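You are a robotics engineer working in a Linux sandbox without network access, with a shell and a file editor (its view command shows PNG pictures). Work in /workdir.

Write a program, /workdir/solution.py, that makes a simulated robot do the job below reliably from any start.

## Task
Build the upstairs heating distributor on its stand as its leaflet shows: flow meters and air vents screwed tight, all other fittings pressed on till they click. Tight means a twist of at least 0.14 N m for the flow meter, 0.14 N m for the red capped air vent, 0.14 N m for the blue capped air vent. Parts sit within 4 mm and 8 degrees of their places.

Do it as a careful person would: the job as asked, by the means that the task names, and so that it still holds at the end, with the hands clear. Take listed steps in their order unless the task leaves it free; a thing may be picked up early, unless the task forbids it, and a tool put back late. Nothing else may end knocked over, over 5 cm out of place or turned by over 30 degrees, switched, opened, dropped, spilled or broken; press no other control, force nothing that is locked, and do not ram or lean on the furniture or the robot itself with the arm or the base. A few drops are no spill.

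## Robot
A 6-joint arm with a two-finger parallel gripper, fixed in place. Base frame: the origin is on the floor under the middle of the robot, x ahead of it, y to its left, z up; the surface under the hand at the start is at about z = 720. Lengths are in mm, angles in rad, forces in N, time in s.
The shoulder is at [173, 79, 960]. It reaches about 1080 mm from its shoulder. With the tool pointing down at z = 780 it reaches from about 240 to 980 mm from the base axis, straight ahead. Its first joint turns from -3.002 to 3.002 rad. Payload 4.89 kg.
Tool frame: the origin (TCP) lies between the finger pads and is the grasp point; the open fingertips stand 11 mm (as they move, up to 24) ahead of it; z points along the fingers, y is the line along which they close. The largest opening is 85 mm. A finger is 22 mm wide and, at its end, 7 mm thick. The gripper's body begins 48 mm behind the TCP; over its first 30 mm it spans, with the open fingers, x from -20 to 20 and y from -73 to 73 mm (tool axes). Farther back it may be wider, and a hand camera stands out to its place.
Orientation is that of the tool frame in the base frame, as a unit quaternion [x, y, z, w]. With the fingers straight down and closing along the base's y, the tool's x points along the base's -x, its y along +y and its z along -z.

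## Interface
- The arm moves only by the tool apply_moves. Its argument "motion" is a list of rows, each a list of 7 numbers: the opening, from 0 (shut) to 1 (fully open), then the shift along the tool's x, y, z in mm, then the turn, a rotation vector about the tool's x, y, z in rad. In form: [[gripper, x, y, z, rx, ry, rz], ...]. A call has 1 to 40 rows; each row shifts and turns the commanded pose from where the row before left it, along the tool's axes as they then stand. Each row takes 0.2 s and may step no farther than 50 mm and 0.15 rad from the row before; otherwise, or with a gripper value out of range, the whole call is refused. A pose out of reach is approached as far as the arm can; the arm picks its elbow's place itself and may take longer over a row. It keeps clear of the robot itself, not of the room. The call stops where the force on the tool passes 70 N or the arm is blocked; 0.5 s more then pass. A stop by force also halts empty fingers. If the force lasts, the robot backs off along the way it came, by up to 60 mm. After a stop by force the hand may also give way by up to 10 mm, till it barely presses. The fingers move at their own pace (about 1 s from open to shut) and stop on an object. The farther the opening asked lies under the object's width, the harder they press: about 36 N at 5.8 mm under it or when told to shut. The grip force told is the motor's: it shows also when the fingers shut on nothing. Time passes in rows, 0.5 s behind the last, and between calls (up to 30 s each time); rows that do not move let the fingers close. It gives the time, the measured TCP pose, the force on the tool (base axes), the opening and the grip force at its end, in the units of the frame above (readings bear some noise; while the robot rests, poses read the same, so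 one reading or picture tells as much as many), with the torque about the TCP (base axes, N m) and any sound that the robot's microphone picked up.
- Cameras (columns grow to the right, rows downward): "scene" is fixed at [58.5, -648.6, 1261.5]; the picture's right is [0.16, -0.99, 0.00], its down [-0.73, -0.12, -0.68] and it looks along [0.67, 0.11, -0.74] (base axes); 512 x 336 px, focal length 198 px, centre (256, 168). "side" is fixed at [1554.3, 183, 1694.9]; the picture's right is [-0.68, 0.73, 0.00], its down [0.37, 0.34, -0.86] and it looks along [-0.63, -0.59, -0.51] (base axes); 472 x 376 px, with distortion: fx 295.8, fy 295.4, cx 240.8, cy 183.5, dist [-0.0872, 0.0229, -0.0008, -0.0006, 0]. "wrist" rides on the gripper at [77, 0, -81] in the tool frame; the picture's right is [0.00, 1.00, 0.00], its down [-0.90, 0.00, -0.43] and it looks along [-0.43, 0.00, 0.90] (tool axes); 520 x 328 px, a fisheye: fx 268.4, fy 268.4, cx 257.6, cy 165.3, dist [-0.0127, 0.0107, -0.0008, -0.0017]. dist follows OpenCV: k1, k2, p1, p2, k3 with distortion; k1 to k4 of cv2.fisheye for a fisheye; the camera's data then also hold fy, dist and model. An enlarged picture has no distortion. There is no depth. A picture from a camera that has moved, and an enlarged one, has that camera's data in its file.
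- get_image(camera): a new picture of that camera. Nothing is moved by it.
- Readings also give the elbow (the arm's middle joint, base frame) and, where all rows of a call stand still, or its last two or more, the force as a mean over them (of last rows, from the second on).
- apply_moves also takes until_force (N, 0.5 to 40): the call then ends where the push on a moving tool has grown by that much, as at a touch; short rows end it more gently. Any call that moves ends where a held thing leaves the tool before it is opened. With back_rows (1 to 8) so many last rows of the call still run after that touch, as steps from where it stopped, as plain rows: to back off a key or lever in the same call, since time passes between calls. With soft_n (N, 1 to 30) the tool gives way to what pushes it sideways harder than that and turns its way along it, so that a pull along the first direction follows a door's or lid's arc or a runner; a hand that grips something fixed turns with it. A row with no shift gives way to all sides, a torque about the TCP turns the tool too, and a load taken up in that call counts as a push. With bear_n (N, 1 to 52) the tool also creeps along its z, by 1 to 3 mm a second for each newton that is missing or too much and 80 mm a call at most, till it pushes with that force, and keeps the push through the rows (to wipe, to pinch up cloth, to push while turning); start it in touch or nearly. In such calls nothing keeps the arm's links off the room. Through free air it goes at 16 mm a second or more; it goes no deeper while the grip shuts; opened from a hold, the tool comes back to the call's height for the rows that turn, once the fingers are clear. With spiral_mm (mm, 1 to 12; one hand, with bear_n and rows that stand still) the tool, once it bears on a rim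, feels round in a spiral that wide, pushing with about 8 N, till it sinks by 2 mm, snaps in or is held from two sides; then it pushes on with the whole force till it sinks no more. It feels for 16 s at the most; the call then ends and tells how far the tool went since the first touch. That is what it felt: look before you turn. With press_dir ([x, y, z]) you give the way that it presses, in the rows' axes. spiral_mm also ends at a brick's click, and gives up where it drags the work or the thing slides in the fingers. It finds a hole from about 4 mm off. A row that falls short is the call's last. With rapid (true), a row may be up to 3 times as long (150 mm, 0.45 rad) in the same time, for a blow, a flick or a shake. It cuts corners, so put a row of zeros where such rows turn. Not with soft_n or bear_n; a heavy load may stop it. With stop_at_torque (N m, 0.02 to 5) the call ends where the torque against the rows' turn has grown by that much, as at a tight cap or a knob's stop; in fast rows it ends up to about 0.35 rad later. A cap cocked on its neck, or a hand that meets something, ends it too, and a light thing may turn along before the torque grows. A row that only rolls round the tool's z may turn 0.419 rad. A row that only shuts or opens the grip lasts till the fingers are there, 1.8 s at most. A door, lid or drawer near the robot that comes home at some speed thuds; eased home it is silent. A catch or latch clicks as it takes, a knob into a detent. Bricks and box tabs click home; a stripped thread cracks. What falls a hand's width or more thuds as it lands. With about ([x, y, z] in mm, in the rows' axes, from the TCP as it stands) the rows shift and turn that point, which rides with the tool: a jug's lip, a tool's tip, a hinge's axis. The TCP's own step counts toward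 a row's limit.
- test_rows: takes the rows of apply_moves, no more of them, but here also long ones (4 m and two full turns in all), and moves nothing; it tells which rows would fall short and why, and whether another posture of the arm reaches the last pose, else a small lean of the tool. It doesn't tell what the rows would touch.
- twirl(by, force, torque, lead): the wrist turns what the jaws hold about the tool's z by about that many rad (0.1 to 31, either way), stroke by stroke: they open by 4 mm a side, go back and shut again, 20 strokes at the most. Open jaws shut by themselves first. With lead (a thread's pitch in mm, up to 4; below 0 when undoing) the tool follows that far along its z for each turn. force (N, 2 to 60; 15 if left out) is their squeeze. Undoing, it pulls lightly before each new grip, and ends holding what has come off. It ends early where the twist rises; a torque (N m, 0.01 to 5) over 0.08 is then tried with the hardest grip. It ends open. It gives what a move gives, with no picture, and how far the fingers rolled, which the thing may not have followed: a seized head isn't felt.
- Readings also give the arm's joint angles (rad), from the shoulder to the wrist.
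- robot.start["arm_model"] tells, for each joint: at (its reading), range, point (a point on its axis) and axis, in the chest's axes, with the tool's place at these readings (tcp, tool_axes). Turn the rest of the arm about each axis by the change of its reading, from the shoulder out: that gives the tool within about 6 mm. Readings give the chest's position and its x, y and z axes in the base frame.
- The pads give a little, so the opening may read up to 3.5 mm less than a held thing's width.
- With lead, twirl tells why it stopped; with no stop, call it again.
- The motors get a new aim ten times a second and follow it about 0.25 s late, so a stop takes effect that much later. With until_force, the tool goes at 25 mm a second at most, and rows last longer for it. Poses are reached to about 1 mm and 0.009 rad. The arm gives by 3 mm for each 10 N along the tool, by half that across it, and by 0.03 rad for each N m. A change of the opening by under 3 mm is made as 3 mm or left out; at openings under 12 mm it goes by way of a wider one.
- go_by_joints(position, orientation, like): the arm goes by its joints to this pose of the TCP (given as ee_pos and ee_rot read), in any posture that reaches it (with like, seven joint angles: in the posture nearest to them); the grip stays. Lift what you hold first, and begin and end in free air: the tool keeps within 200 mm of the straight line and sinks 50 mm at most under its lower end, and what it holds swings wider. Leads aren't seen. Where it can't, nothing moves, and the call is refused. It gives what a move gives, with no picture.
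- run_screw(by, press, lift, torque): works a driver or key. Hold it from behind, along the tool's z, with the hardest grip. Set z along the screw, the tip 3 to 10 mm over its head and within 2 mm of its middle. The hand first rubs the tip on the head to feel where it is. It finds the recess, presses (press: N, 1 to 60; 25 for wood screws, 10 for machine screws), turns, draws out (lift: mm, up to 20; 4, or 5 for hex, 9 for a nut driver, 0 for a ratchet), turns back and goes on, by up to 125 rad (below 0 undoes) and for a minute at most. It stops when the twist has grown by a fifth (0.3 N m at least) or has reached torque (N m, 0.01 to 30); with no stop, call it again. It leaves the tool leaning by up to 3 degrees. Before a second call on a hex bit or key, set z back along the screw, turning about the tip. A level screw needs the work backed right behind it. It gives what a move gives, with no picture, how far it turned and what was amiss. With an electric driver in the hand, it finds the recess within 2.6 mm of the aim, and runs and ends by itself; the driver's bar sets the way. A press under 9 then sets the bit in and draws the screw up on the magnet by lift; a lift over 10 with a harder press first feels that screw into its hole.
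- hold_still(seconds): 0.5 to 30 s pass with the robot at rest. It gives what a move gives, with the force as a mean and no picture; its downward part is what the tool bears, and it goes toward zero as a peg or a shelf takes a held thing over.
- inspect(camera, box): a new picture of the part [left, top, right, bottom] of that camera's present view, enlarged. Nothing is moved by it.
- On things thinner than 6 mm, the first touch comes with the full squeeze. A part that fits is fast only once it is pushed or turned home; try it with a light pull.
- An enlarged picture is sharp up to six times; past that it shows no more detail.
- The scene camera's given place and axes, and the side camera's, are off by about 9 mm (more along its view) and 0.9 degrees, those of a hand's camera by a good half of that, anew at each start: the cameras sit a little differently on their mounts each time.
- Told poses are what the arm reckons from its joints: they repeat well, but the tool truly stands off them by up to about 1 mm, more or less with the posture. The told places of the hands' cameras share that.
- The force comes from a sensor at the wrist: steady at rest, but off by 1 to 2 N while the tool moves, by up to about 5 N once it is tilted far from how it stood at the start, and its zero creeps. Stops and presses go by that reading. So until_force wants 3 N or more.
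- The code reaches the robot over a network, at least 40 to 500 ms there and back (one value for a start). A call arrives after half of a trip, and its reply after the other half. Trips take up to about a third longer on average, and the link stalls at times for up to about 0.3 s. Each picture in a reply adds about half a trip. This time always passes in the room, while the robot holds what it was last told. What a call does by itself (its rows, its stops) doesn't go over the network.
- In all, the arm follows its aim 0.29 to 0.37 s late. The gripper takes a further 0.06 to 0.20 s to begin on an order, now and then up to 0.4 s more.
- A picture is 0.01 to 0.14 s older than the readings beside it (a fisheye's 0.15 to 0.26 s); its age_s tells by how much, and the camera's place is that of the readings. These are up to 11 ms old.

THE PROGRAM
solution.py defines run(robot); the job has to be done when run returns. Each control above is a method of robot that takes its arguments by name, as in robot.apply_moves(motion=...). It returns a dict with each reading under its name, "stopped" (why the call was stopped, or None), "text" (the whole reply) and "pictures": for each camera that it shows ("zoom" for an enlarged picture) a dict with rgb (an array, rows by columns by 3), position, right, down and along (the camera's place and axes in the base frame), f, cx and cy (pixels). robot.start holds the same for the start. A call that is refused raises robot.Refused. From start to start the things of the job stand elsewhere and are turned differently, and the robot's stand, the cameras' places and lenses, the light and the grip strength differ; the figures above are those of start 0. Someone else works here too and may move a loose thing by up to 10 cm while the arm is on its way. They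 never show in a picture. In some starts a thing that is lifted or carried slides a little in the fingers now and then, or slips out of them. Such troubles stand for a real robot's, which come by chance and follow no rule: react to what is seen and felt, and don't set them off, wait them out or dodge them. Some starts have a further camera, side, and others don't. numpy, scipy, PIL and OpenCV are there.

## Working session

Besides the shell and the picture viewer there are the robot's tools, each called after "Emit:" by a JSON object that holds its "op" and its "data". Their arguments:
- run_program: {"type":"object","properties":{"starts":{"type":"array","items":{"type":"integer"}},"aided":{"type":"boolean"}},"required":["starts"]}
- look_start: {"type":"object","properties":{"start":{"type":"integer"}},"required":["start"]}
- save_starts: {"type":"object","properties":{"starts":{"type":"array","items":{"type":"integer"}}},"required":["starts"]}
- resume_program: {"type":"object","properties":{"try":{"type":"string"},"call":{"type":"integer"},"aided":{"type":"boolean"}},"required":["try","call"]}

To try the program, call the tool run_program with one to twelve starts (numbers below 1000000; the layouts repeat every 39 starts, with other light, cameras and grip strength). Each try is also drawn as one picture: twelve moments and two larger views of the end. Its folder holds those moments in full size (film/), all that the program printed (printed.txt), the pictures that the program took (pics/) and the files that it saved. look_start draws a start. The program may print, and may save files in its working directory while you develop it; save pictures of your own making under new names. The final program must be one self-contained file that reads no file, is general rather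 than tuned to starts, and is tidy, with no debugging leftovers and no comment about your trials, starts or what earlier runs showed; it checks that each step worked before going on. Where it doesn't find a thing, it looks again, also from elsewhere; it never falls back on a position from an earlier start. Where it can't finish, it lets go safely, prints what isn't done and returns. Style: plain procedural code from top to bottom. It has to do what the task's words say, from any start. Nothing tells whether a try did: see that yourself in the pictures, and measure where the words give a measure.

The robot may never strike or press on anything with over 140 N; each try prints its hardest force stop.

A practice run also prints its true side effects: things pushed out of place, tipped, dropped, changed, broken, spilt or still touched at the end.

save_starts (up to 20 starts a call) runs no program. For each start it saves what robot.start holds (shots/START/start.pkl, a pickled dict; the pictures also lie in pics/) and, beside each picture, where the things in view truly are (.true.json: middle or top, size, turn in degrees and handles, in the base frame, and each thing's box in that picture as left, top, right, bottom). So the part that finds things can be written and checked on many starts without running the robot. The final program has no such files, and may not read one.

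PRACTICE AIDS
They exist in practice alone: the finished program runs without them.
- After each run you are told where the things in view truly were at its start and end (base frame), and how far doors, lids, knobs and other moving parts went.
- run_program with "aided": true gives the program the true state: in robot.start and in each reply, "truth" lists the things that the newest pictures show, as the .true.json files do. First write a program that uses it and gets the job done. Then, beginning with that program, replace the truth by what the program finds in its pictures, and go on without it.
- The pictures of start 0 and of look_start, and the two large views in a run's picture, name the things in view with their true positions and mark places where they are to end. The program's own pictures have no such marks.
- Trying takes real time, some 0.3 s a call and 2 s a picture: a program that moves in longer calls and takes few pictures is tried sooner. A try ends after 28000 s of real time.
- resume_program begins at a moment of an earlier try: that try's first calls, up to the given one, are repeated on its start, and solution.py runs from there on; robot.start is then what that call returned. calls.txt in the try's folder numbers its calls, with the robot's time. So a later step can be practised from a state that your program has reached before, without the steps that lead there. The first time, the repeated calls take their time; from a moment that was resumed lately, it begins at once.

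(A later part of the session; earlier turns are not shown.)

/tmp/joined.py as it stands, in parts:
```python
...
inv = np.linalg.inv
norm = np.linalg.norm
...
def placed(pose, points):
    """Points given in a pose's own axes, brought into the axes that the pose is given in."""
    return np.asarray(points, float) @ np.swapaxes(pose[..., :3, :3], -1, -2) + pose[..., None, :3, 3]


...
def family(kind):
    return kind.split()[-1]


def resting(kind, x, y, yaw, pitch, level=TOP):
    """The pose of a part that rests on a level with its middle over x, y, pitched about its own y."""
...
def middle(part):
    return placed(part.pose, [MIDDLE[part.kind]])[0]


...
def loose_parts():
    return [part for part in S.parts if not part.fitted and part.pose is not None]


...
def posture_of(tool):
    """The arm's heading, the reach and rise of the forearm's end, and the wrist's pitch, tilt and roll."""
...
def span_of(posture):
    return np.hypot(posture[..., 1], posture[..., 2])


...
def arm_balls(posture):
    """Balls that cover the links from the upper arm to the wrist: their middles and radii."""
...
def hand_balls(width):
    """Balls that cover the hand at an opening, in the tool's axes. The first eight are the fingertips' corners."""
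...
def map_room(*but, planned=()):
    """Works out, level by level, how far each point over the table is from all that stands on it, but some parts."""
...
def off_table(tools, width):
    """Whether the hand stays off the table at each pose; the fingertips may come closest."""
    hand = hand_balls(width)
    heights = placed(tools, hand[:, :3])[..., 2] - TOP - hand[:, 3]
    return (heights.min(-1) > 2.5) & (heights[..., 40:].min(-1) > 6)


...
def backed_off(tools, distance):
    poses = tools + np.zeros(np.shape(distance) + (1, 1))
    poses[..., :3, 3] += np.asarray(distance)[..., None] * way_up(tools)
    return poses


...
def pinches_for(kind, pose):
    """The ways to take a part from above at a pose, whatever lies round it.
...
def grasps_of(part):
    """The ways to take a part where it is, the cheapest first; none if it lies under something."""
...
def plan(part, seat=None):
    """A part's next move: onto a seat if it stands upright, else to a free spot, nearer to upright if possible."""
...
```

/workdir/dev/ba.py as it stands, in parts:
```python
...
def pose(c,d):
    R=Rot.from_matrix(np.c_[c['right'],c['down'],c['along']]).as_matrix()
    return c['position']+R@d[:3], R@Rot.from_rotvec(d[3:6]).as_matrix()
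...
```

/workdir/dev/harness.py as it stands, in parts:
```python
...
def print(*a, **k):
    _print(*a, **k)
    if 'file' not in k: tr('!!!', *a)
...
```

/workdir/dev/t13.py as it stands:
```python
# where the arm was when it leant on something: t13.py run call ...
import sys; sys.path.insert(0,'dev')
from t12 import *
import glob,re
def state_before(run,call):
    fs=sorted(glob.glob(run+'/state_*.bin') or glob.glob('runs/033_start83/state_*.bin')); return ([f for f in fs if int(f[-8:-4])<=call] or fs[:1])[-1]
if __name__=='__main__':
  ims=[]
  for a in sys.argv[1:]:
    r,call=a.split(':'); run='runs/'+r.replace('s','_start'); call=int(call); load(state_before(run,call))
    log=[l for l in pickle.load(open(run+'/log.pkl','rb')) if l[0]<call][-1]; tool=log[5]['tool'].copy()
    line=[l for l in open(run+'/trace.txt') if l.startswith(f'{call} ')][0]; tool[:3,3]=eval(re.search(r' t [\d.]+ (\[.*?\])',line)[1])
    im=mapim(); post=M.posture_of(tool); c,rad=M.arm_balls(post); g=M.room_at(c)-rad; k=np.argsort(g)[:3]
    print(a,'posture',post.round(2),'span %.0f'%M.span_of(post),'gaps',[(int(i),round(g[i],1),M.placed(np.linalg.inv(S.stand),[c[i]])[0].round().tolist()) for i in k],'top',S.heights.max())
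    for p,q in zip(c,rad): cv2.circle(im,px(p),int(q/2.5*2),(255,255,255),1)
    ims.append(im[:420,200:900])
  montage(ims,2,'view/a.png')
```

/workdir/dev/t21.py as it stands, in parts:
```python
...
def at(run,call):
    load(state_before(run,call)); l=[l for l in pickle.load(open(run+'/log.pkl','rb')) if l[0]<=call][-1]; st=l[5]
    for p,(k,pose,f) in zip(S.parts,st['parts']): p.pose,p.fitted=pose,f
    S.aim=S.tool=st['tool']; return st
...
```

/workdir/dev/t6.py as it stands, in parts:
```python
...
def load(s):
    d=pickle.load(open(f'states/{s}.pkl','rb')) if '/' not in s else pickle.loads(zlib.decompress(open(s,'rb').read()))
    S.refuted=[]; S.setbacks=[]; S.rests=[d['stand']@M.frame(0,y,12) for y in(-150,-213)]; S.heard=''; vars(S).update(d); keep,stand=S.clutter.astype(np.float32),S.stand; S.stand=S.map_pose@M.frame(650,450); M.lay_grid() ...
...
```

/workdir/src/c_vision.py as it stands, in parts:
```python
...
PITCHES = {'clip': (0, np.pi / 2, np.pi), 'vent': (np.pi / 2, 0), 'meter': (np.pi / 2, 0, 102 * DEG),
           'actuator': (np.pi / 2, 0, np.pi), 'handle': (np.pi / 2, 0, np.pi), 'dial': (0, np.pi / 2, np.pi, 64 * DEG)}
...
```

```bash
cd /workdir && python dev/pv.py 040s418:160,162,164,176 -o c=2 s=.7; python dev/tv.py runs/040_start395 280 345 | cut -c1-220; sed -n 385,401p runs/040_start395/trace.txt | cut -c1-260;  sed -n 428,440p runs/040_start395/trace.txt | cut -c1-260; sed -n '/^626 /,/^645 /p' runs/040_start427/trace.txt | cut -c1-260
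```

```text
 ^-0.1 w25.3 ^6.2
     286 twirl z865.738.1 fingers rolled: 3.002 strokes: 3
     288 twirl z861.338.1 fingers rolled: 15.551 strokes: 7 stopped: the twist at the wrist rose to the torque asked for
= 289 meter
  291 meter to spot c13.6 w 26 16 sw60 from [294.6 7.] to [280. 220.] ^-0.7 w25.9 ^0.5
  303 !!! Setback: something was in the way of the arm.
  306 !!! Setback: something was in the way of the arm.
  310 !!! Setback: something was in the way of the arm.
  314 !!! Setback: something was in the way of the arm.
  318 !!! Setback: something was in the way of the arm.
  322 !!! Setback: something was in the way of the arm.
  326 meter final c0.0 w 26 16 sw0 from [280.1 219.9] to [24.9 45.1] ^-0.5 w25.6 ^6.2
     335 twirl z864.938.1 fingers rolled: 3.002 strokes: 2
     337 twirl z862.038.1 fingers rolled: 15.603 strokes: 8 stopped: the twist at the wrist rose to the torque asked for
= 338 meter
  340 meter to spot c30.2 w 26 16 sw90 from [213.2 -10.7] to [285.2 24.7] ^0.4 w25.9
290 recheck/look_at/travel 11  t 1029.1 [873.8, -20.1, 831.9] F [-0.8, -0.6, -0.9] T [0.07, -0.11, -0.01] w 85.1
291 recheck/look_at/picture picture 
   recheck True meter: no truth
--- move meter to spot cost 13.6 w 26 16 swing 60 from [294.6   7.   13. ] to [280. 220.   0.]
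292 work_on/take/travel 5  t 1032.3 [868.7, -25.4, 808.9] F [-2.3, -0.9, 0.2] T [0.16, -0.31, 0.08] w 41.9
293 work_on/take/picture picture 
294 work_on/take/sweep 1  t 1033.9 [868.6, -25.5, 798.0] F [-2.4, -1.2, 0.3] T [0.21, -0.32, 0.09] w 41.9
295 work_on/take/lower 9 {'until_force': 7} t 1037.0 [868.6, -25.6, 747.9] F [-2.6, -0.8, 0.1] T [0.16, -0.33, 0.11] w 41.9
   above -0.7
296 work_on/take/grip 1  t 1039.1 [868.6, -25.5, 748.0] F [-2.5, -0.9, 0.1] T [0.17, -0.33, 0.11] w 25.9
297 work_on/take/back_off 5  t 1040.8 [868.2, -25.6, 808.4] F [-2.8, -0.7, -0.7] T [0.11, -0.35, 0.14] w 25.9
298 set_down/bring/travel 36  t 1049.0 [699.5, 127.4, 780.4] F [-7.4, -1.0, 0.6] T [0.13, -0.49, 0.89] w 25.9
299 work_on/set_down/lower 12 {'until_force': 4} t 1052.1 [699.6, 127.0, 750.3] F [-7.3, -0.7, 1.6] T [0.09, -0.52, 0.9] w 25.9 STOP
   above 0.5
300 set_down/let_go/grip 1  t 1053.2 [699.6, 127.0, 750.3] F [-7.6, -1.0, 1.2] T [0.12, -0.49, 0.92] w 35.5
301 set_down/let_go/back_off 5  t 1054.9 [699.6, 127.0, 810.1] F [-8.0, -0.3, 0.4] T [-0.01, -0.57, 0.91] w 35.5
302 recheck/look_at/travel 40  t 1057.7 [699.7, 127.1, 938.4] F [-8.5, -1.2, 1.6] T [0.15, -0.53, 0.98] w 85.1 stopped in row 5: the arm was blocked (arm near the robot's body); the commanded pose is now the measured one
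323 recover/back_off 5  t 1084.9 [699.7, 127.9, 885.7] F [-7.8, -1.3, 0.9] T [0.12, -0.55, 0.96] w 85.1 out of reach, approached as far as the arm can: row 1 (row 1: the arm would meet the robot's body; short by 3.0 mm and 0.0 rad)
324 recover 3  t 1085.8 [699.7, 127.9, 885.7] F [-7.1, -0.9, 0.6] T [0.05, -0.49, 0.85] w 85.1 out of reach, approached as far as the arm can: row 1 (row 1: the arm would meet the robot's body; short by 39.0 mm and 0.0 rad)
325 recheck/look_at/travel 25  t 1092.8 [723.9, 147.8, 841.4] F [-1.5, -0.5, -0.9] T [0.1, -0.18, 0.02] w 85.1
326 recheck/look_at/picture picture 
   recheck True meter: no truth
--- move meter final cost 0.0 w 26 16 swing 0 from [280.1 219.9  29. ] to [24.9 45.1 96. ]
327 work_on/take/travel 24  t 1099.7 [706.9, 115.1, 823.6] F [-0.9, 0.2, -0.8] T [-0.03, -0.1, -0.02] w 41.9
328 work_on/take/picture picture 
329 work_on/take/sweep 1  t 1101.3 [706.9, 115.0, 814.4] F [-1.2, 0.0, -0.6] T [0.0, -0.15, -0.01] w 41.9
330 work_on/take/lower 9 {'until_force': 7} t 1104.4 [707.1, 115.1, 763.5] F [-0.8, 0.0, -1.0] T [0.02, -0.09, -0.01] w 41.9
   above -0.5
331 work_on/take/grip 1  t 1106.3 [707.0, 115.2, 763.7] F [-0.6, 0.0, -1.0] T [-0.01, -0.07, 0.0] w 25.6
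332 work_on/take/back_off 5  t 1108.0 [707.1, 114.2, 823.7] F [-0.8, 0.0, -1.6] T [0.0, -0.1, -0.03] w 25.6
626 recheck/look_at/picture picture 
   recheck True actuator: no truth
--- move actuator to spot cost 17.2 w 40 16 swing 60 from [254.  105.3  20. ] to [370. 180.   0.]
627 work_on/take/travel 5  t 2059.9 [778.8, -76.9, 810.8] F [0.1, -0.3, -0.4] T [0.02, 0.05, 0.01] w 56.5
628 work_on/take/picture picture 
629 work_on/take/sweep 1  t 2061.6 [779.0, -74.1, 801.8] F [0.2, -0.4, 0.5] T [-0.02, -0.03, 0.01] w 56.5
630 work_on/take/lower 9 {'until_force': 7} t 2064.7 [780.8, -61.4, 752.8] F [0.3, -0.3, -0.2] T [-0.01, 0.05, 0.03] w 56.5
   above -0.4
631 work_on/take/grip 1  t 2067.0 [780.7, -61.4, 753.2] F [0.5, -0.3, 0.2] T [-0.02, 0.04, 0.03] w 39.6
632 work_on/take/back_off 5  t 2068.8 [778.8, -77.0, 810.9] F [-0.4, 0.1, -0.5] T [-0.05, -0.07, 0.0] w 39.6
633 set_down/bring/travel 20  t 2071.1 [779.1, -22.0, 825.0] F [-0.1, -0.5, 0.3] T [0.01, -0.02, -0.03] w 32.0 stopped in row 7: the held thing left the tool; the commanded pose is now the measured one
!!! Setback: the actuator left the fingers.
634 recover/back_off 5  t 2072.9 [799.5, -55.2, 870.9] F [-0.5, -0.3, 0.5] T [-0.03, -0.06, -0.04] w 32.0
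635 search/look_at/travel 7  t 2075.1 [754.1, -45.8, 1013.6] F [-1.3, -0.9, 1.8] T [0.08, -0.05, -0.01] w 85.3
636 search/look_at/picture picture 
637 search/look_at/travel 34  t 2083.9 [753.2, -95.4, 952.9] F [-1.2, -0.2, 1.6] T [0.04, -0.04, 0.02] w 85.3
638 search/look_at/picture picture 
639 search/look_at/travel 12  t 2088.0 [743.6, -57.1, 930.3] F [0.3, -0.4, 0.4] T [0.07, 0.03, 0.01] w 85.3
640 search/look_at/picture picture 
641 search/look_at/travel 12  t 2092.5 [730.9, 25.8, 882.5] F [-0.5, -0.9, 1.0] T [0.17, -0.04, 0.05] w 85.3
642 search/look_at/picture picture 
643 scan/rise/sweep 7  t 2095.8 [731.3, 25.3, 1200.2] F [-0.2, -0.6, 0.4] T [0.1, -0.02, 0.01] w 85.3
644 scan/view_from/sweep 23  t 2101.2 [422.2, -661.4, 1114.2] F [0.0, -0.6, 0.9] T [0.15, 0.06, 0.04] w 85.3
645 scan/view_from/picture picture Traceback (most recent call last):
  File "/workdir/dev/pv.py", line 26, in <module>
    montage(ims,int(o.get('c',3)),'view/a.png',float(o.get('s',1)))
    ~~~~~~~^^^^^^^^^^^^^^^^^^^^^^^^^^^^^^^^^^^^^^^^^^^^^^^^^^^^^^^^
  File "/workdir/dev/off.py", line 16, in montage
    h=max(i.shape[0] for i in ims); w=max(i.shape[1] for i in ims); ims=[np.pad(i,((0,h-i.shape[0]),(0,w-i.shape[1]),(0,0))) for i in ims]
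ValueError: max() iterable argument is empty
```

View /workdir/view/a.png

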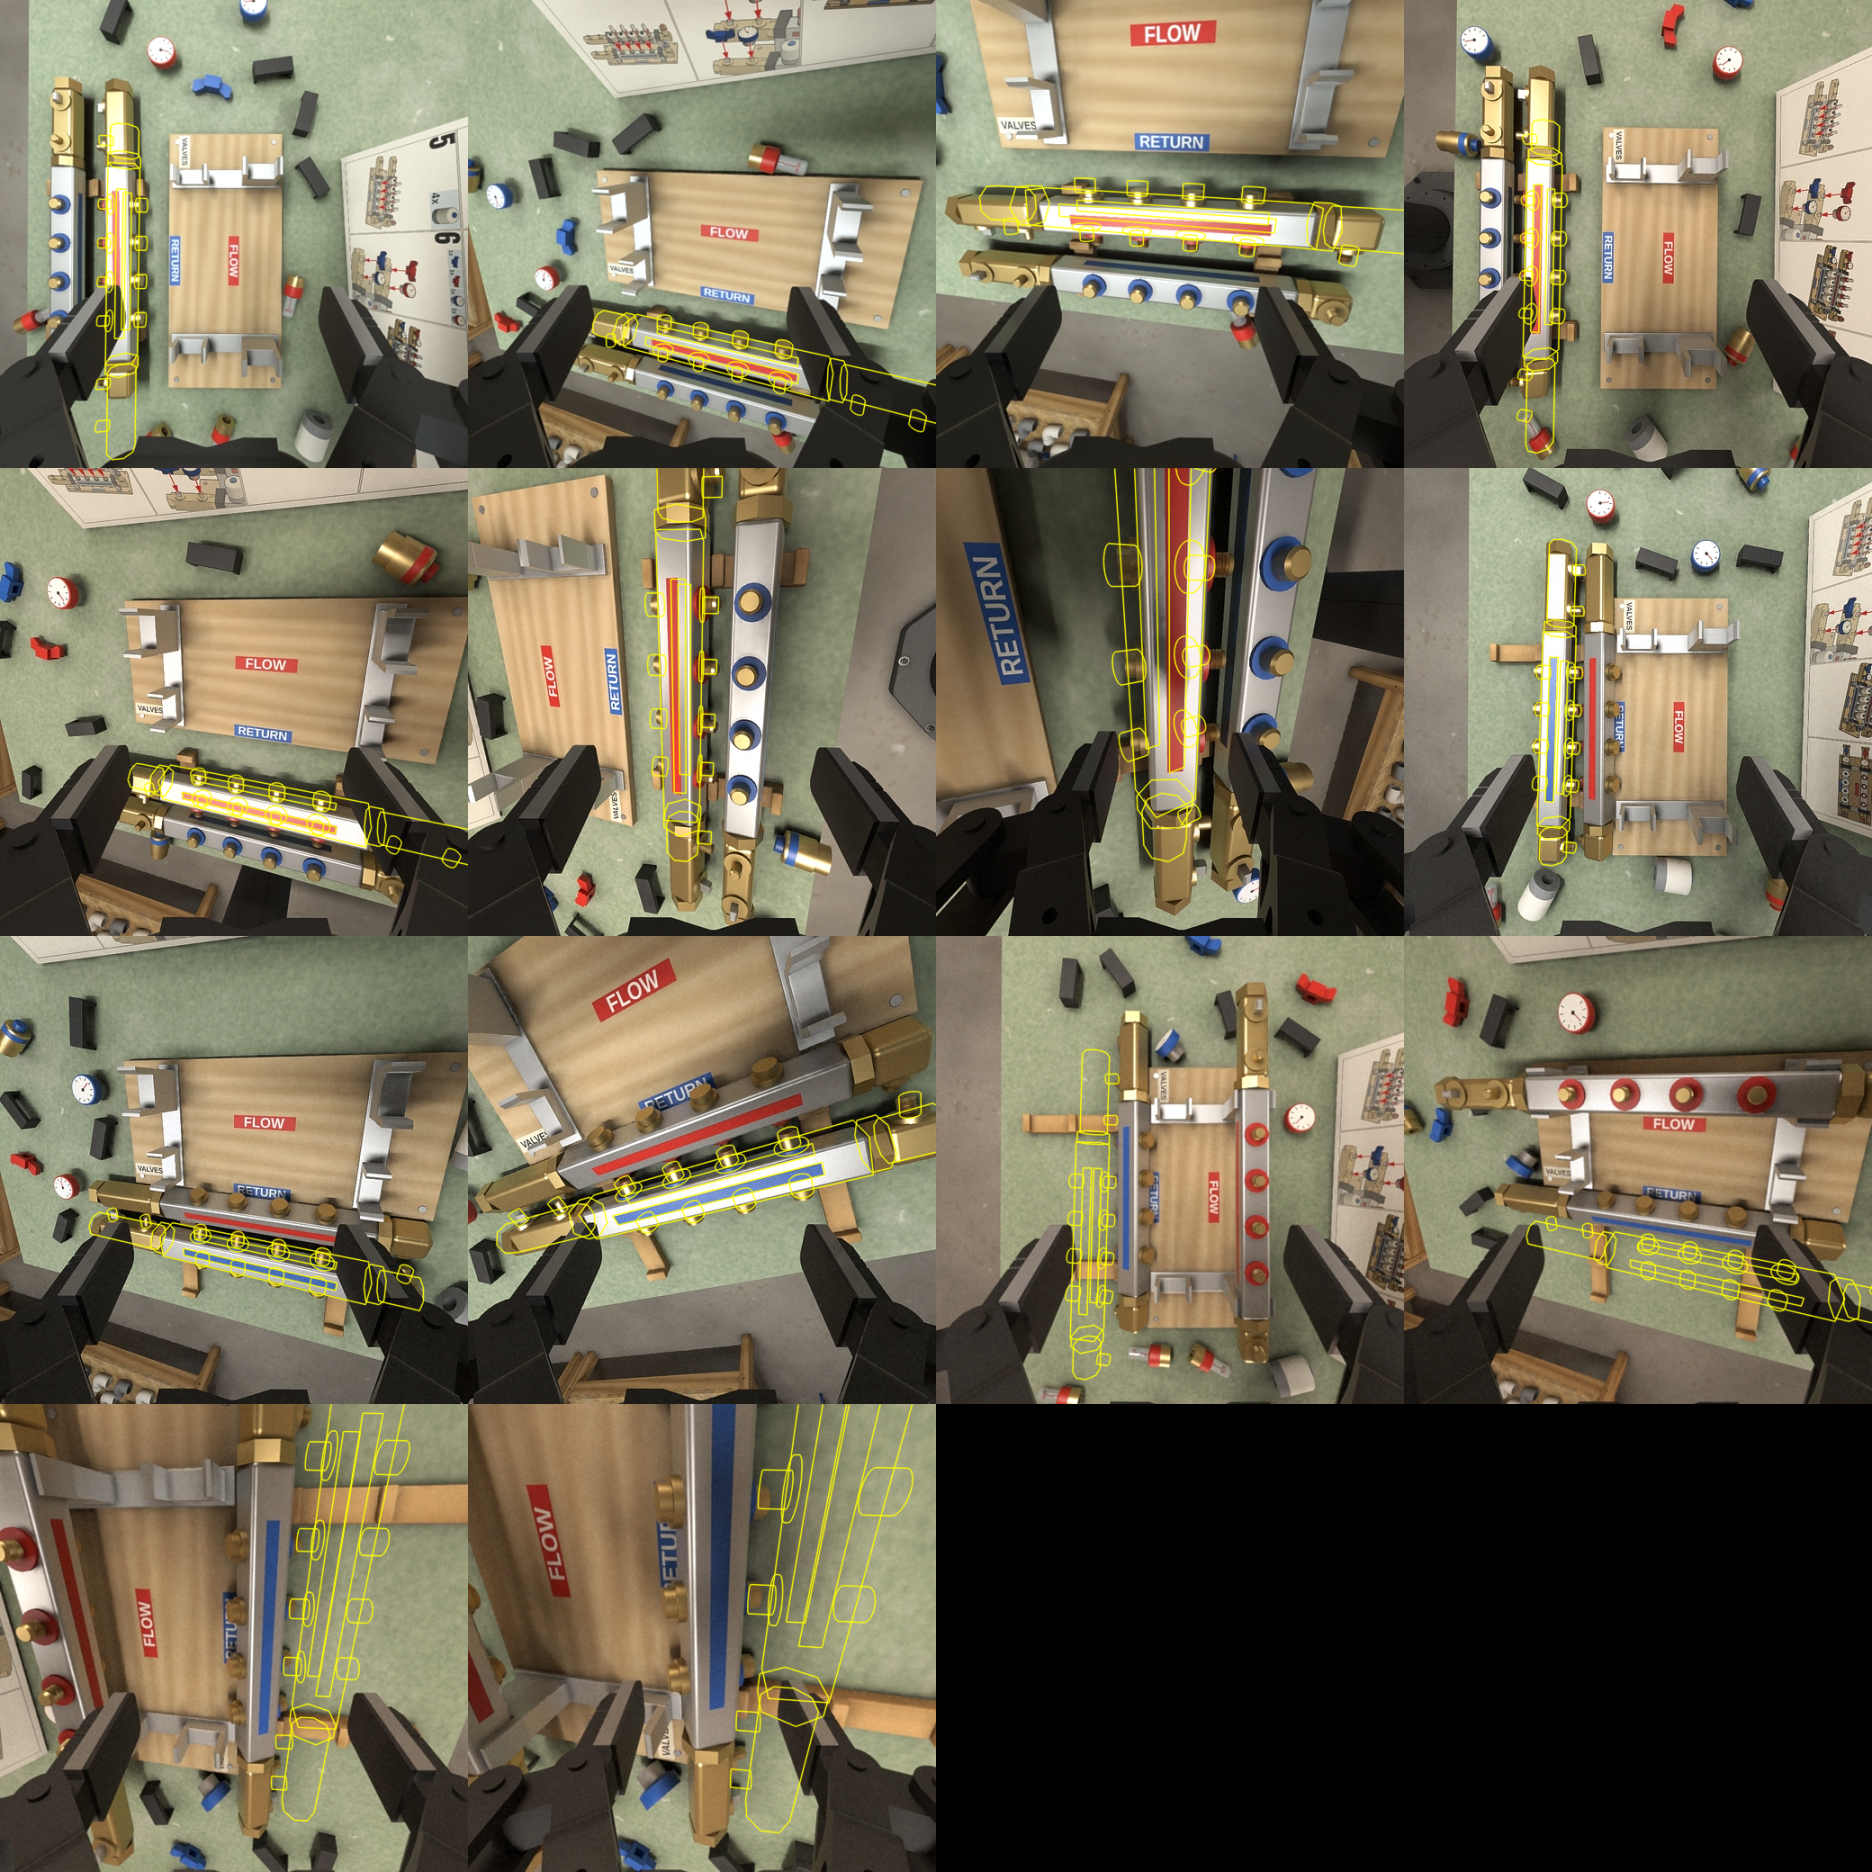

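```bash
cd /workdir && python dev/pv.py 040s418:161,165,177 040s427:636,642 -o c=3 s=.6; grep -n "picture picture" runs/040_start427/trace.txt | sed -n '/:64[0-9] /,/:68[0-9] /p' | cut -d: -f2 | cut -d' ' -f1 | tr '\n' ' '
```

```text
640 642 645 647 649 652 654 656 658 660 662 664 666 668 670 672 674 676 678 680 
```

View /workdir/view/a.png

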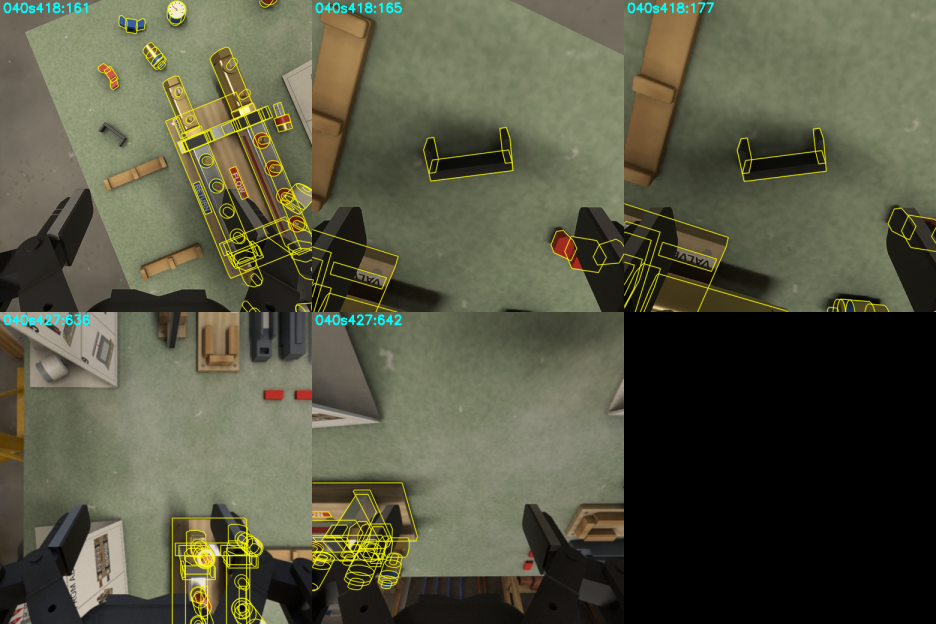

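```bash
cd /workdir && cat dev/t21.py dev/off.py; ls runs/040_start418 | head -30
```

```text
import sys; sys.path.insert(0,'dev')
from t13 import *
from pv import get
def at(run,call):
    load(state_before(run,call)); l=[l for l in pickle.load(open(run+'/log.pkl','rb')) if l[0]<=call][-1]; st=l[5]
    for p,(k,pose,f) in zip(S.parts,st['parts']): p.pose,p.fitted=pose,f
    S.aim=S.tool=st['tool']; return st
def explain(start,goal,width,ld):
    ends=M.posture_of(np.array([start,goal])); print(ends)
    for lift in (None,0,30,60,100,150,210,280,360):
        chain=ends
        if lift is not None:
            raised=ends.copy(); raised[:,2]=min(ends[:,2].max()+lift,520); raised[:,1]=np.minimum(raised[:,1],np.sqrt(808**2-raised[:,2]**2)); chain=np.array([ends[0],*raised,ends[1]])
        poses=np.concatenate([[start],M.in_steps(chain,12,.07)]); gaps=M.clearance(poses,width,ld)
        away=[np.linalg.norm(poses[:,:3,3]-poses[e,:3,3],axis=1) for e in (0,-1)]
        wanted=np.minimum(18,np.minimum(gaps[0]+away[0]/5,gaps[-1]+away[1]/5)-3); i=(gaps-np.minimum(wanted,3)).argmin()
        print(lift,gaps[0],gaps[-1],i,len(poses),gaps[i],wanted[i].round(),M.posture_of(poses[i]),M.placed(np.linalg.inv(S.stand),[poses[i,:3,3]]))
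if __name__=='__main__':
  for run,call,kind,where,seat in (('runs/031_start84',545,'actuator',(270,81),15),('runs/031_start92',47,'clip',(-49,154),None)):
    at(run,call); p=min((p for p in M.loose_parts() if p.kind==kind),key=lambda p:np.linalg.norm(sp(M.middle(p))-where))
    m=M.plan(p,M.seat_pose(M.SEATS[seat]) if seat else None); print(m.cost,m.grasp.swing/M.DEG,sp(m.goal[:3,3]))
    start=M.backed_off(p.pose@m.grasp.pose,60); S.held,S.hold=p,np.linalg.inv(m.grasp.held); M.map_room(); goal=M.backed_off(m.goal@m.grasp.held,30)
    explain(start,goal,m.grasp.width,M.placed(S.hold,M.load_points(kind)))
# offline helpers: load the source parts as one module
import sys,glob,types,pickle,time,numpy as np,cv2
from scipy.spatial.transform import Rotation as Rot
np.set_printoptions(precision=2,suppress=True,linewidth=200)
M=types.ModuleType('M'); SRC=''.join(open(f).read() for f in sorted(glob.glob('/workdir/src/*.py')))
open('/tmp/joined.py','w').write(SRC); exec(compile(SRC,'/tmp/joined.py','exec'),M.__dict__); S=M.S
NAMES={'saddle clip':'clip','flow meter':'meter','red capped air vent':'red vent','blue capped air vent':'blue vent','valve actuator':'actuator','flow bar':'flow bar','return bar':'return bar','red dial thermometer':'red dial','blue dial thermometer':'blue dial'}
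def overlay(view,solids,im=None,col=(0,255,255)):
    im=view.rgb[...,::-1].copy() if im is None else im
    for c,p in solids:
        cv2.polylines(im,[cv2.convexHull(np.round(M.pixels(view,c)*16).clip(-9e4,9e4).astype(np.int32))],True,col,1,cv2.LINE_AA,4)
    return im
PAL=np.array([[0,160,0],[0,0,255],[255,60,0],[0,180,255],[255,255,255],[130,130,130],[120,0,120],[0,0,0]],float)
def paintim(view): return np.clip(view.paints.astype(float)/100@PAL,0,255).astype(np.uint8)
def montage(ims,cols,f,sc=1):
    h=max(i.shape[0] for i in ims); w=max(i.shape[1] for i in ims); ims=[np.pad(i,((0,h-i.shape[0]),(0,w-i.shape[1]),(0,0))) for i in ims]
    ims+=[ims[0]*0]*(-len(ims)%cols); m=np.vstack([np.hstack(ims[i:i+cols]) for i in range(0,len(ims),cols)])
    cv2.imwrite(f,m if sc==1 else cv2.resize(m,None,fx=sc,fy=sc,interpolation=cv2.INTER_AREA))
def heat(H): return cv2.applyColorMap(np.clip(np.sqrt(H[::-1].clip(0)/300)*255,0,255).astype(np.uint8),cv2.COLORMAP_TURBO)
def views_of(folder):
    "all logged pictures of a run as views, with call number, caller, truth and state"
    out=[]
    for n,who,p,png,truth,st in pickle.load(open(folder+'/log.pkl','rb')):
        S.tool,S.width,S.tint,S.mount_fix=st['tool'],st['width'],st['tint'],st['fix']
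        v=M.new_view(dict(p,rgb=cv2.imdecode(png,1))); v.n,v.who,v.truth,v.st=n,who,truth,st; out.append(v)
    return out
calls.txt
film
film.png
log.pkl
pics
printed.txt
solution.py
state_0067.bin
state_0083.bin
state_0099.bin
state_0117.bin
state_0135.bin
state_0149.bin
state_0307.bin
trace.txt
```

```bash
cd /workdir && cat > dev/t42.py <<'EOF'
import sys; sys.path.insert(0,'dev')
from t21 import *
at('runs/040_start418',309)
p=[p for p in M.loose_parts() if p.kind=='clip'][0]; print(p.pose)
M.map_room(p)
gs=M.pinches_for('clip',p.pose)
tools=p.pose@np.array([g.pose for g in gs])
ot=[M.off_table(t[None],g.width+9)[0] for g,t in zip(gs,tools)]
import collections
for g,t,o in zip(gs,tools,ot):
    if g.width==55 and g.pose[1,1]>0: print(g.width,round(g.swing/M.DEG),round(g.cost,1),o,round(t[2,3]-720,1), (M.placed(t,M.hand_balls(64)[:,:3])[:,2]-720-M.hand_balls(64)[:,3]).min().round(1), M.off_table((M.resting('clip',0,0,0,0)@g.held)[None],64))
print([(g.width,round(g.swing/M.DEG),round(g.cost,1)) for g in M.grasps_of(p)])
EOF
python dev/t42.py
```

```text
[[  -0.     -0.25   -0.97  513.05]
 [   0.     -0.97    0.25 -632.  ]
 [  -1.      0.      0.    730.  ]
 [   0.      0.      0.      1.  ]]
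55 150 2.0 False 19.1 -36.5 [False]
55 150 1.0 False 17.1 -38.5 [False]
55 150 0.0 False 15.1 -40.5 [False]
55 142 2.0 False 21.0 -18.8 [False]
55 142 1.0 False 18.6 -21.3 [False]
55 142 0.0 False 16.2 -23.7 [False]
55 135 2.0 False 22.8 -1.1 [False]
55 135 1.0 False 20.0 -3.9 [False]
55 135 0.0 False 17.2 -6.7 [False]
55 128 2.0 True 24.4 4.1 [False]
55 128 1.0 False 21.2 0.9 [False]
55 128 0.0 False 18.0 -2.3 [False]
55 120 2.0 True 25.7 5.3 [False]
55 120 1.0 False 22.2 1.8 [False]
55 120 0.0 False 18.8 -1.7 [False]
55 112 2.0 True 26.7 6.5 [False]
55 112 1.0 True 23.0 2.8 [False]
55 112 0.0 False 19.4 -0.9 [False]
55 105 2.0 True 27.5 7.9 [False]
55 105 1.0 True 23.6 4.0 [False]
55 105 0.0 False 19.8 0.1 [False]
55 98 2.0 True 28.0 9.1 [False]
55 98 1.0 True 24.0 5.2 [False]
55 98 0.0 False 20.0 1.2 [False]
55 90 2.0 True 28.1 10.1 [False]
55 90 1.0 True 24.1 6.1 [False]
55 90 0.0 False 20.1 2.1 [False]
55 82 2.0 True 28.0 9.1 [False]
55 82 1.0 True 24.0 5.2 [False]
55 82 0.0 False 20.0 1.2 [False]
55 75 2.0 True 27.5 7.9 [False]
55 75 1.0 True 23.6 4.0 [False]
55 75 0.0 False 19.8 0.1 [False]
55 68 2.0 True 26.7 6.5 [False]
55 68 1.0 True 23.0 2.8 [False]
55 68 0.0 False 19.4 -0.9 [False]
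55 60 2.0 True 25.7 5.3 [False]
55 60 1.0 False 22.2 1.8 [False]
55 60 0.0 False 18.8 -1.7 [False]
55 52 2.0 True 24.4 4.1 [False]
55 52 1.0 False 21.2 0.9 [False]
55 52 0.0 False 18.0 -2.3 [False]
55 45 2.0 True 22.8 3.0 [False]
55 45 1.0 False 20.0 0.2 [False]
55 45 0.0 False 17.2 -2.7 [False]
55 38 2.0 False 21.0 2.0 [ True]
55 38 1.0 False 18.6 -0.4 [ True]
55 38 0.0 False 16.2 -2.8 [False]
55 30 2.0 False 19.1 1.2 [ True]
55 30 1.0 False 17.1 -0.8 [ True]
55 30 0.0 False 15.1 -2.8 [False]
[(55, 90, np.float64(1.0)), (55, 90, np.float64(1.0)), (55, 98, np.float64(1.0)), (55, 82, np.float64(1.0)), (55, 82, np.float64(1.0)), (55, 98, np.float64(1.0)), (55, 90, np.float64(2.0)), (55, 90, np.float64(2.0)), (55, 98, np.float64(2.0)), (55, 82, np.float64(2.0)), (55, 82, np.float64(2.0)), (55, 98, np.float64(2.0)), (55, 75, np.float64(2.1)), (55, 105, np.float64(2.1)), (55, 105, np.float64(2.1)), (55, 112, np.float64(2.2)), (55, 68, np.float64(2.2)), (55, 112, np.float64(2.2)), (55, 60, np.float64(2.5)), (55, 120, np.float64(32.8)), (55, 120, np.float64(32.8)), (55, 75, np.float64(33.1))]
```

```bash
cd /workdir && cat > dev/t42.py <<'EOF'
import sys; sys.path.insert(0,'dev')
from t21 import *
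at('runs/040_start418',309)
p=[p for p in M.loose_parts() if p.kind=='clip'][0]
M.map_room(p)
for kind in ('clip','red vent','meter','actuator','red handle','red dial'):
  for pitch in M.PITCHES[M.family(kind)]:
    if pitch==0: continue
    pose=M.resting(kind,0,0,0,pitch); up=M.resting(kind,0,0,0,0) if pitch<3 else M.resting(kind,0,0,0,np.pi/2)
    gs=[g for g in M.pinches_for(kind,pose) if M.off_table((pose@g.pose)[None],g.width+16)[0] and M.off_table((up@g.held)[None],g.width+9)[0] and (up@g.held)[2,2]<-np.cos(65*M.DEG)]
    print(kind,round(pitch/M.DEG),sorted({(g.width,round(g.swing/M.DEG),float(round(g.cost,1))) for g in gs},key=lambda x:x[2])[:14],len(gs))
m=M.plan(p); print(m.cost)
EOF
python dev/t42.py; grep -h -E "^--- move clip to spot" runs/0[23]*/trace.txt | awk '{print $11,$12}' | sort | uniq -c
```

```text
clip 90 [(55, 52, 2.0), (55, 38, 2.0)] 2
clip 180 [] 0
red vent 90 [(30, 45, 1.5), (30, 52, 1.5), (30, 38, 1.5), (30, 60, 1.5), (30, 30, 2.5), (30, 52, 2.5), (30, 38, 2.5), (30, 60, 2.5), (30, 45, 2.5), (30, 60, 4.2)] 12
meter 90 [(26, 45, -1.0), (26, 52, -1.0), (26, 60, -1.0), (26, 45, 0.0), (26, 30, 0.0), (26, 52, 0.0), (26, 38, 0.0), (26, 60, 0.0)] 8
meter 102 [(26, 45, -1.0), (26, 60, -1.0), (26, 60, 0.0), (26, 45, 0.0)] 4
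actuator 90 [(40, 38, 0.0), (40, 60, 0.0), (40, 30, 0.0), (40, 52, 0.0), (40, 45, 0.0), (40, 30, 1.2), (40, 52, 1.2), (40, 45, 1.2), (40, 38, 1.2), (40, 60, 1.2), (40, 30, 2.5), (40, 52, 2.5), (40, 45, 2.5), (40, 38, 2.5)] 31
actuator 180 [(40, 128, 0.0), (40, 150, 0.0), (40, 142, 0.0), (40, 135, 0.0), (40, 120, 0.0), (40, 128, 1.2), (40, 150, 1.2), (40, 135, 1.2), (40, 120, 1.2), (40, 142, 1.2), (40, 135, 2.5), (40, 120, 2.5), (40, 142, 2.5), (40, 128, 2.5)] 31
red handle 90 [(54, 38, 1.2), (54, 52, 1.2), (54, 60, 1.2), (54, 38, 2.2), (54, 45, 2.2), (54, 52, 2.2), (54, 60, 2.2)] 7
red handle 180 [(54, 142, 2.2), (54, 128, 2.2)] 2
red dial 90 [(37.5, 45, 0.0), (37.5, 30, 0.0), (37.5, 52, 0.0), (37.5, 38, 0.0), (37.5, 60, 0.0), (37.5, 45, 1.5), (37.5, 38, 1.5), (37.5, 30, 1.5), (37.5, 52, 1.5), (37.5, 60, 1.5), (37.5, 45, 3.2), (37.5, 38, 3.2), (37.5, 52, 3.2), (37.5, 60, 3.2)] 21
red dial 180 [(37.5, 150, 1.5)] 1
red dial 64 [(37.5, 15, 0.0), (37.5, 30, 0.0), (37.5, 52, 0.0), (37.5, 45, 0.0), (37.5, 38, 0.0), (37.5, 60, 0.0), (37.5, 7, 0.0), (37.5, 22, 0.0), (37.5, 30, 1.4), (37.5, 52, 1.4), (37.5, 45, 1.4), (37.5, 60, 1.4), (37.5, 38, 1.4), (37.5, 30, 1.5)] 74
69.6748760194496
     33 swing 0
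      1 swing 15
      1 swing 165
      1 swing 180
      8 swing 22
      3 swing 30
     10 swing 7
```

```bash
cd /workdir && sed -n '298,306p;325p' runs/040_start395/calls.txt | cut -c1-400; cat > dev/t43.py <<'EOF'
import sys; sys.path.insert(0,'dev')
from t21 import *
at('runs/040_start395',291)
p=min((p for p in M.loose_parts() if p.kind=='meter'),key=lambda p:np.linalg.norm(sp(M.middle(p))-(294,7)))
m=M.plan(p); t=m.goal@m.grasp.held; print(m.cost, t)
for h in (0,60,135,190):
    q=M.backed_off(t,h); P=M.posture_of(q); print(h,P, M.span_of(P))
    l,r=M.arm_balls(P); 
print(np.c_[l,r])
EOF
python dev/t43.py; python - <<'EOF'
import pickle,glob
print(glob.glob('/workdir/shots/*')[:3])
d=pickle.load(open(glob.glob('/workdir/shots/*/start.pkl')[0],'rb')); print(d['arm_model'])
EOF
```

```text
298 1049.0 s apply_moves
299 1052.1 s apply_moves
300 1053.2 s apply_moves
301 1054.9 s apply_moves
302 1057.7 s apply_moves
303 1059.2 s apply_moves
304 1060.9 s apply_moves
305 1063.0 s apply_moves
306 1064.0 s apply_moves
325 1092.8 s apply_moves
13.638798207558342 [[  0.25  -0.87   0.43 698.94]
 [ -0.43  -0.5   -0.75 127.8 ]
 [  0.87   0.    -0.5  750.  ]
 [  0.     0.     0.     1.  ]]
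0 [   0.31  508.85 -124.01   -0.36   -1.01   -1.99] 523.741929878677
60 [  0.31 508.85 -64.01  -0.36  -1.01  -1.99] 512.8585511961859
135 [  0.31 508.85  10.99  -0.36  -1.01  -1.99] 508.9663535662874
190 [  0.31 508.85  65.99  -0.36  -1.01  -1.99] 513.1083476707481
[[ 109.84  160.47 1100.39   58.  ]
 [ 121.27  164.08 1117.93   58.  ]
 [ 132.7   167.69 1135.48   58.  ]
 [ 144.12  171.3  1153.03   58.  ]
 [ 155.55  174.92 1170.58   58.  ]
 [ 166.98  178.53 1188.13   58.  ]
 [ 178.4   182.14 1205.68   58.  ]
 [ 189.83  185.75 1223.22   58.  ]
 [ 201.26  189.36 1240.77   58.  ]
 [ 212.69  192.97 1258.32   58.  ]
 [ 224.11  196.58 1275.87   58.  ]
 [ 235.54  200.19 1293.42   58.  ]
 [ 246.97  203.8  1310.97   58.  ]
 [ 227.92  197.78 1281.72   90.  ]
 [ 246.97  203.8  1310.97   90.  ]
 [ 267.46  138.96 1310.97   70.  ]
 [ 286.44   78.89 1310.97   66.  ]
 [ 309.32   86.12 1285.56   66.  ]
 [ 332.21   93.35 1260.14   66.  ]
 [ 355.09  100.58 1234.73   66.  ]
 [ 377.98  107.81 1209.32   66.  ]
 [ 400.86  115.04 1183.91   66.  ]
 [ 423.75  122.27 1158.5    66.  ]
 [ 446.63  129.5  1133.09   66.  ]
 [ 469.52  136.73 1107.68   66.  ]
 [ 492.4   143.97 1082.27   66.  ]
 [ 515.29  151.2  1056.86   66.  ]
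 [ 538.18  158.43 1031.45   66.  ]
 [ 561.06  165.66 1006.04   66.  ]
 [ 532.4   193.83 1025.99   50.  ]
 [ 519.59  234.36 1025.99   50.  ]
 [ 506.79  274.88 1025.99   50.  ]
 [ 493.99  315.41 1025.99   50.  ]]
['/workdir/shots/3', '/workdir/shots/4004', '/workdir/shots/6006']
{'at': [-0.33318, 0.02862, 0.0, 1.90084, 1.92876, 1.57167, -0.33353], 'range': [[-2.96706, 2.96706], [-1.65806, 1.95477], [0.0, 0.0], [0.03491, 2.86234], [-1.15192, 4.76475], [-2.96706, 2.96706], [-3.05433, 3.05433]], 'point': [[60.0, 0.0, 0.0], [105.1, 130.4, 0.0], [105.1, 130.4, 0.0], [73.8, 2.6, 424.8], [420.7, -117.4, 287.2], [462.2, 2.6, 287.2], [556.6, -30.2, 187.1]], 'axis': [[0.0, 0.0, 1.0], [0.3271, 0.945, 0.0], [0.0, 0.0, 0.0], [0.3271, 0.945, 0.0], [-0.3271, -0.945, 0.0], [-0.945, 0.3271, 0.0008], [-0.001, -0.0005, -1.0]], 'slides': [False, False, False, False, False, False, False], 'tcp': [556.5, -30.3, 45.1], 'tool_axes': [[-1.0, -0.0003, 0.001], [-0.0003, 1.0, -0.0005], [-0.001, -0.0005, -1.0]]}
```

View /workdir/runs/040_start395/film.png

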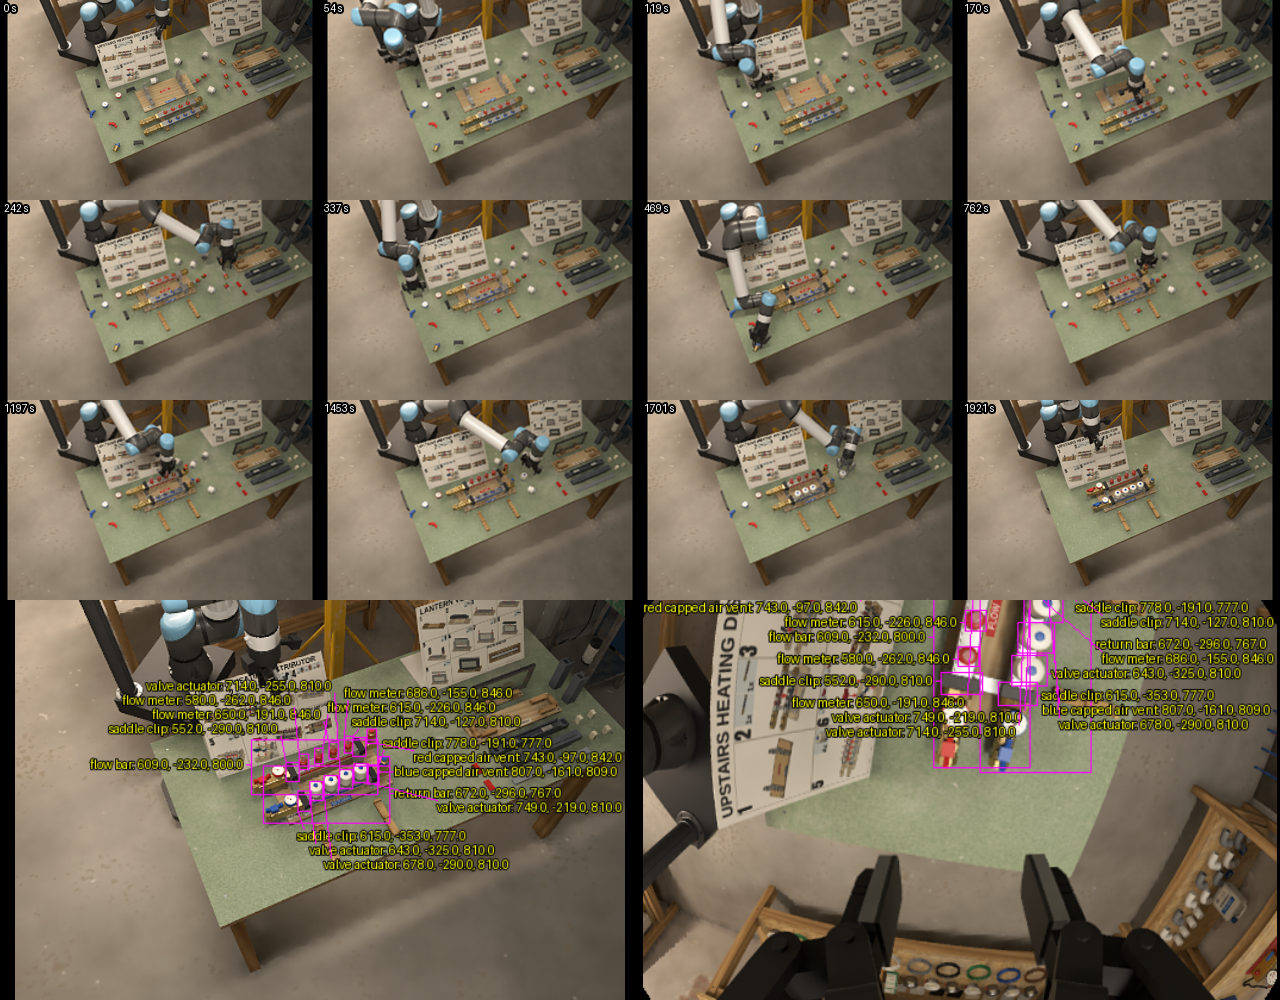

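```bash
cd /workdir && cat > solution.py <<'EOF'
import numpy as np
from scipy.spatial.transform import Rotation as R
def run(robot):
    print(robot.start['text'])
    rot=R.from_quat(robot.start['ee_rot'])
    for v in ([0,0,20],[0,0,40],[0,0,80],[0,0,120],[0,0,200],[60,0,80],[-60,0,80],[0,60,80],[0,-60,80],[120,0,120],[0,0,-30]):
        r=robot.test_rows(motion=[[.4,*rot.inv().apply(v),0,0,0]]); print(v,r['text'][:300])
    for a in (-1.,-.5,.5,1.):
        r=robot.test_rows(motion=[[.4,0,0,0,0,0,a],[.4,*(rot*R.from_rotvec([0,0,a])).inv().apply([0,0,150]),0,0,0]]); print('roll',a,r['text'][:300])
    for a in (-.2,-.1,.1,.2):
      for ax in (0,1):
        w=np.eye(3)[ax]*a
        r=robot.test_rows(motion=[[.4,0,0,0,*w],[.4,*(rot*R.from_rotvec(w)).inv().apply([0,0,150]),0,0,0]]); print('turn',w,r['text'][:300])
    robot.get_image(camera='scene')
EOF
```

```text
(no output)
```

Emit:
{"op": "resume_program", "data": {"try": "runs/040_start395", "call": 301}}

```text
start 395: the program ran to its end; ended at 1057 s after 24 calls; force stops 0; side effects: none; picture: runs/041_start395/film.png
truly, at the start (base frame, mm): flow bar middle [747.0, -370.0, 750.0], turned 45.0 degrees; return bar middle [792.0, -415.0, 750.0], turned 45.0 degrees; saddle clip middle [634.0, -621.0, 731.0], turned 113.0 degrees; saddle clip middle [228.0, -330.0, 731.0], turned -141.0 degrees; saddle clip middle [450.0, -303.0, 731.0], turned -46.0 degrees; saddle clip middle [496.0, -481.0, 731.0], turned -135.0 degrees; flow meter middle [868.0, -27.0, 733.0], turned 59.0 degrees; flow meter middle [1027.0, -77.0, 733.0], turned -43.0 degrees; flow meter middle [823.0, -97.0, 733.0], turned -137.0 degrees; flow meter middle [990.0, 17.0, 733.0], turned 126.0 degrees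; red capped air vent middle [947.0, 114.0, 735.0], turned 150.0 degrees; blue capped air vent middle [529.0, -689.0, 735.0], turned 88.0 degrees; valve actuator middle [566.0, -192.0, 740.0], turned -147.0 degrees; valve actuator middle [935.0, -133.0, 740.0], turned 170.0 degrees; valve actuator middle [823.0, 125.0, 740.0], turned 84.0 degrees; valve actuator middle [663.0, 14.0, 740.0], turned 166.0 degrees
truly, at the end (base frame, mm): flow bar middle [609.0, -232.0, 800.0], turned 45.0 degrees; return bar middle [672.0, -296.0, 767.0], turned 45.0 degrees; saddle clip middle [778.0, -191.0, 777.0], turned -135.0 degrees; saddle clip middle [552.0, -290.0, 810.0], turned -135.0 degrees; saddle clip middle [615.0, -353.0, 777.0], turned 45.0 degrees; saddle clip middle [714.0, -127.0, 810.0], turned -135.0 degrees; flow meter middle [708.0, 113.0, 749.0], turned 120.0 degrees; flow meter middle [615.0, -226.0, 846.0], turned -146.0 degrees; flow meter middle [823.0, -97.0, 733.0], turned -137.0 degrees; flow meter middle [580.0, -261.0, 846.0], turned -128.0 degrees; red capped air vent middle [744.0, -98.0, 842.0], turned -113.0 degrees; blue capped air vent middle [808.0, -162.0, 809.0], turned -99.0 degrees; valve actuator middle [767.0, 21.0, 740.0], turned -171.0 degrees; valve actuator middle [935.0, -133.0, 740.0], turned 170.0 degrees; valve actuator middle [823.0, 125.0, 740.0], turned 84.0 degrees; valve actuator middle [663.0, 14.0, 740.0], turned 166.0 degrees
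t: 1054.9
ee_pos: [699.5, 127.1, 810.1]
ee_rot: [0.749, -0.433, 0.433, 0.251]
ft_force: [-8.0, -0.3, 0.4]
torque: [-0.01, -0.57, 0.91]
width: 35.5
finger_force: 0.0
joint angles: [0.305, 0.853, 0.0, 1.784, 2.993, 2.58, -1.986]
elbow: [363.0, 103.1, 1239.1]
joints allow a turn about the tool's z of: [5.061, -1.047]
chest position: [-0.2, -0.1, 959.9]
chest axes: [[1.0, 0.0, 0.0], [0.0, 1.0, 0.0], [0.0, 0.0, 1.0]]
[0, 0, 20] every row is in reach
[0, 0, 40] every row is in reach
[0, 0, 80] every row is in reach
[0, 0, 120] every row is in reach
[0, 0, 200] every row is in reach
[60, 0, 80] every row is in reach
[-60, 0, 80] every row is in reach
[0, 60, 80] every row is in reach
[0, -60, 80] every row is in reach
[120, 0, 120] every row is in reach
[0, 0, -30] every row is in reach
roll -1.0 every row is in reach
roll -0.5 every row is in reach
roll 0.5 every row is in reach
roll 1.0 every row is in reach
turn [-0.2 -0.  -0. ] every row is in reach
turn [-0.  -0.2 -0. ] every row is in reach
turn [-0.1 -0.  -0. ] every row is in reach
turn [-0.  -0.1 -0. ] every row is in reach
turn [0.1 0.  0. ] every row is in reach
turn [0.  0.1 0. ] every row is in reach
turn [0.2 0.  0. ] every row is in reach
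turn [0.  0.2 0. ] would fall short: row 2 (row 2: the arm would meet the robot's body; short by 149.0 mm and 0.035 rad; no clear posture reaches the last pose from here; it does with the tool turned by [0.035, -0.07, 0.244] rad about the base axes)
```

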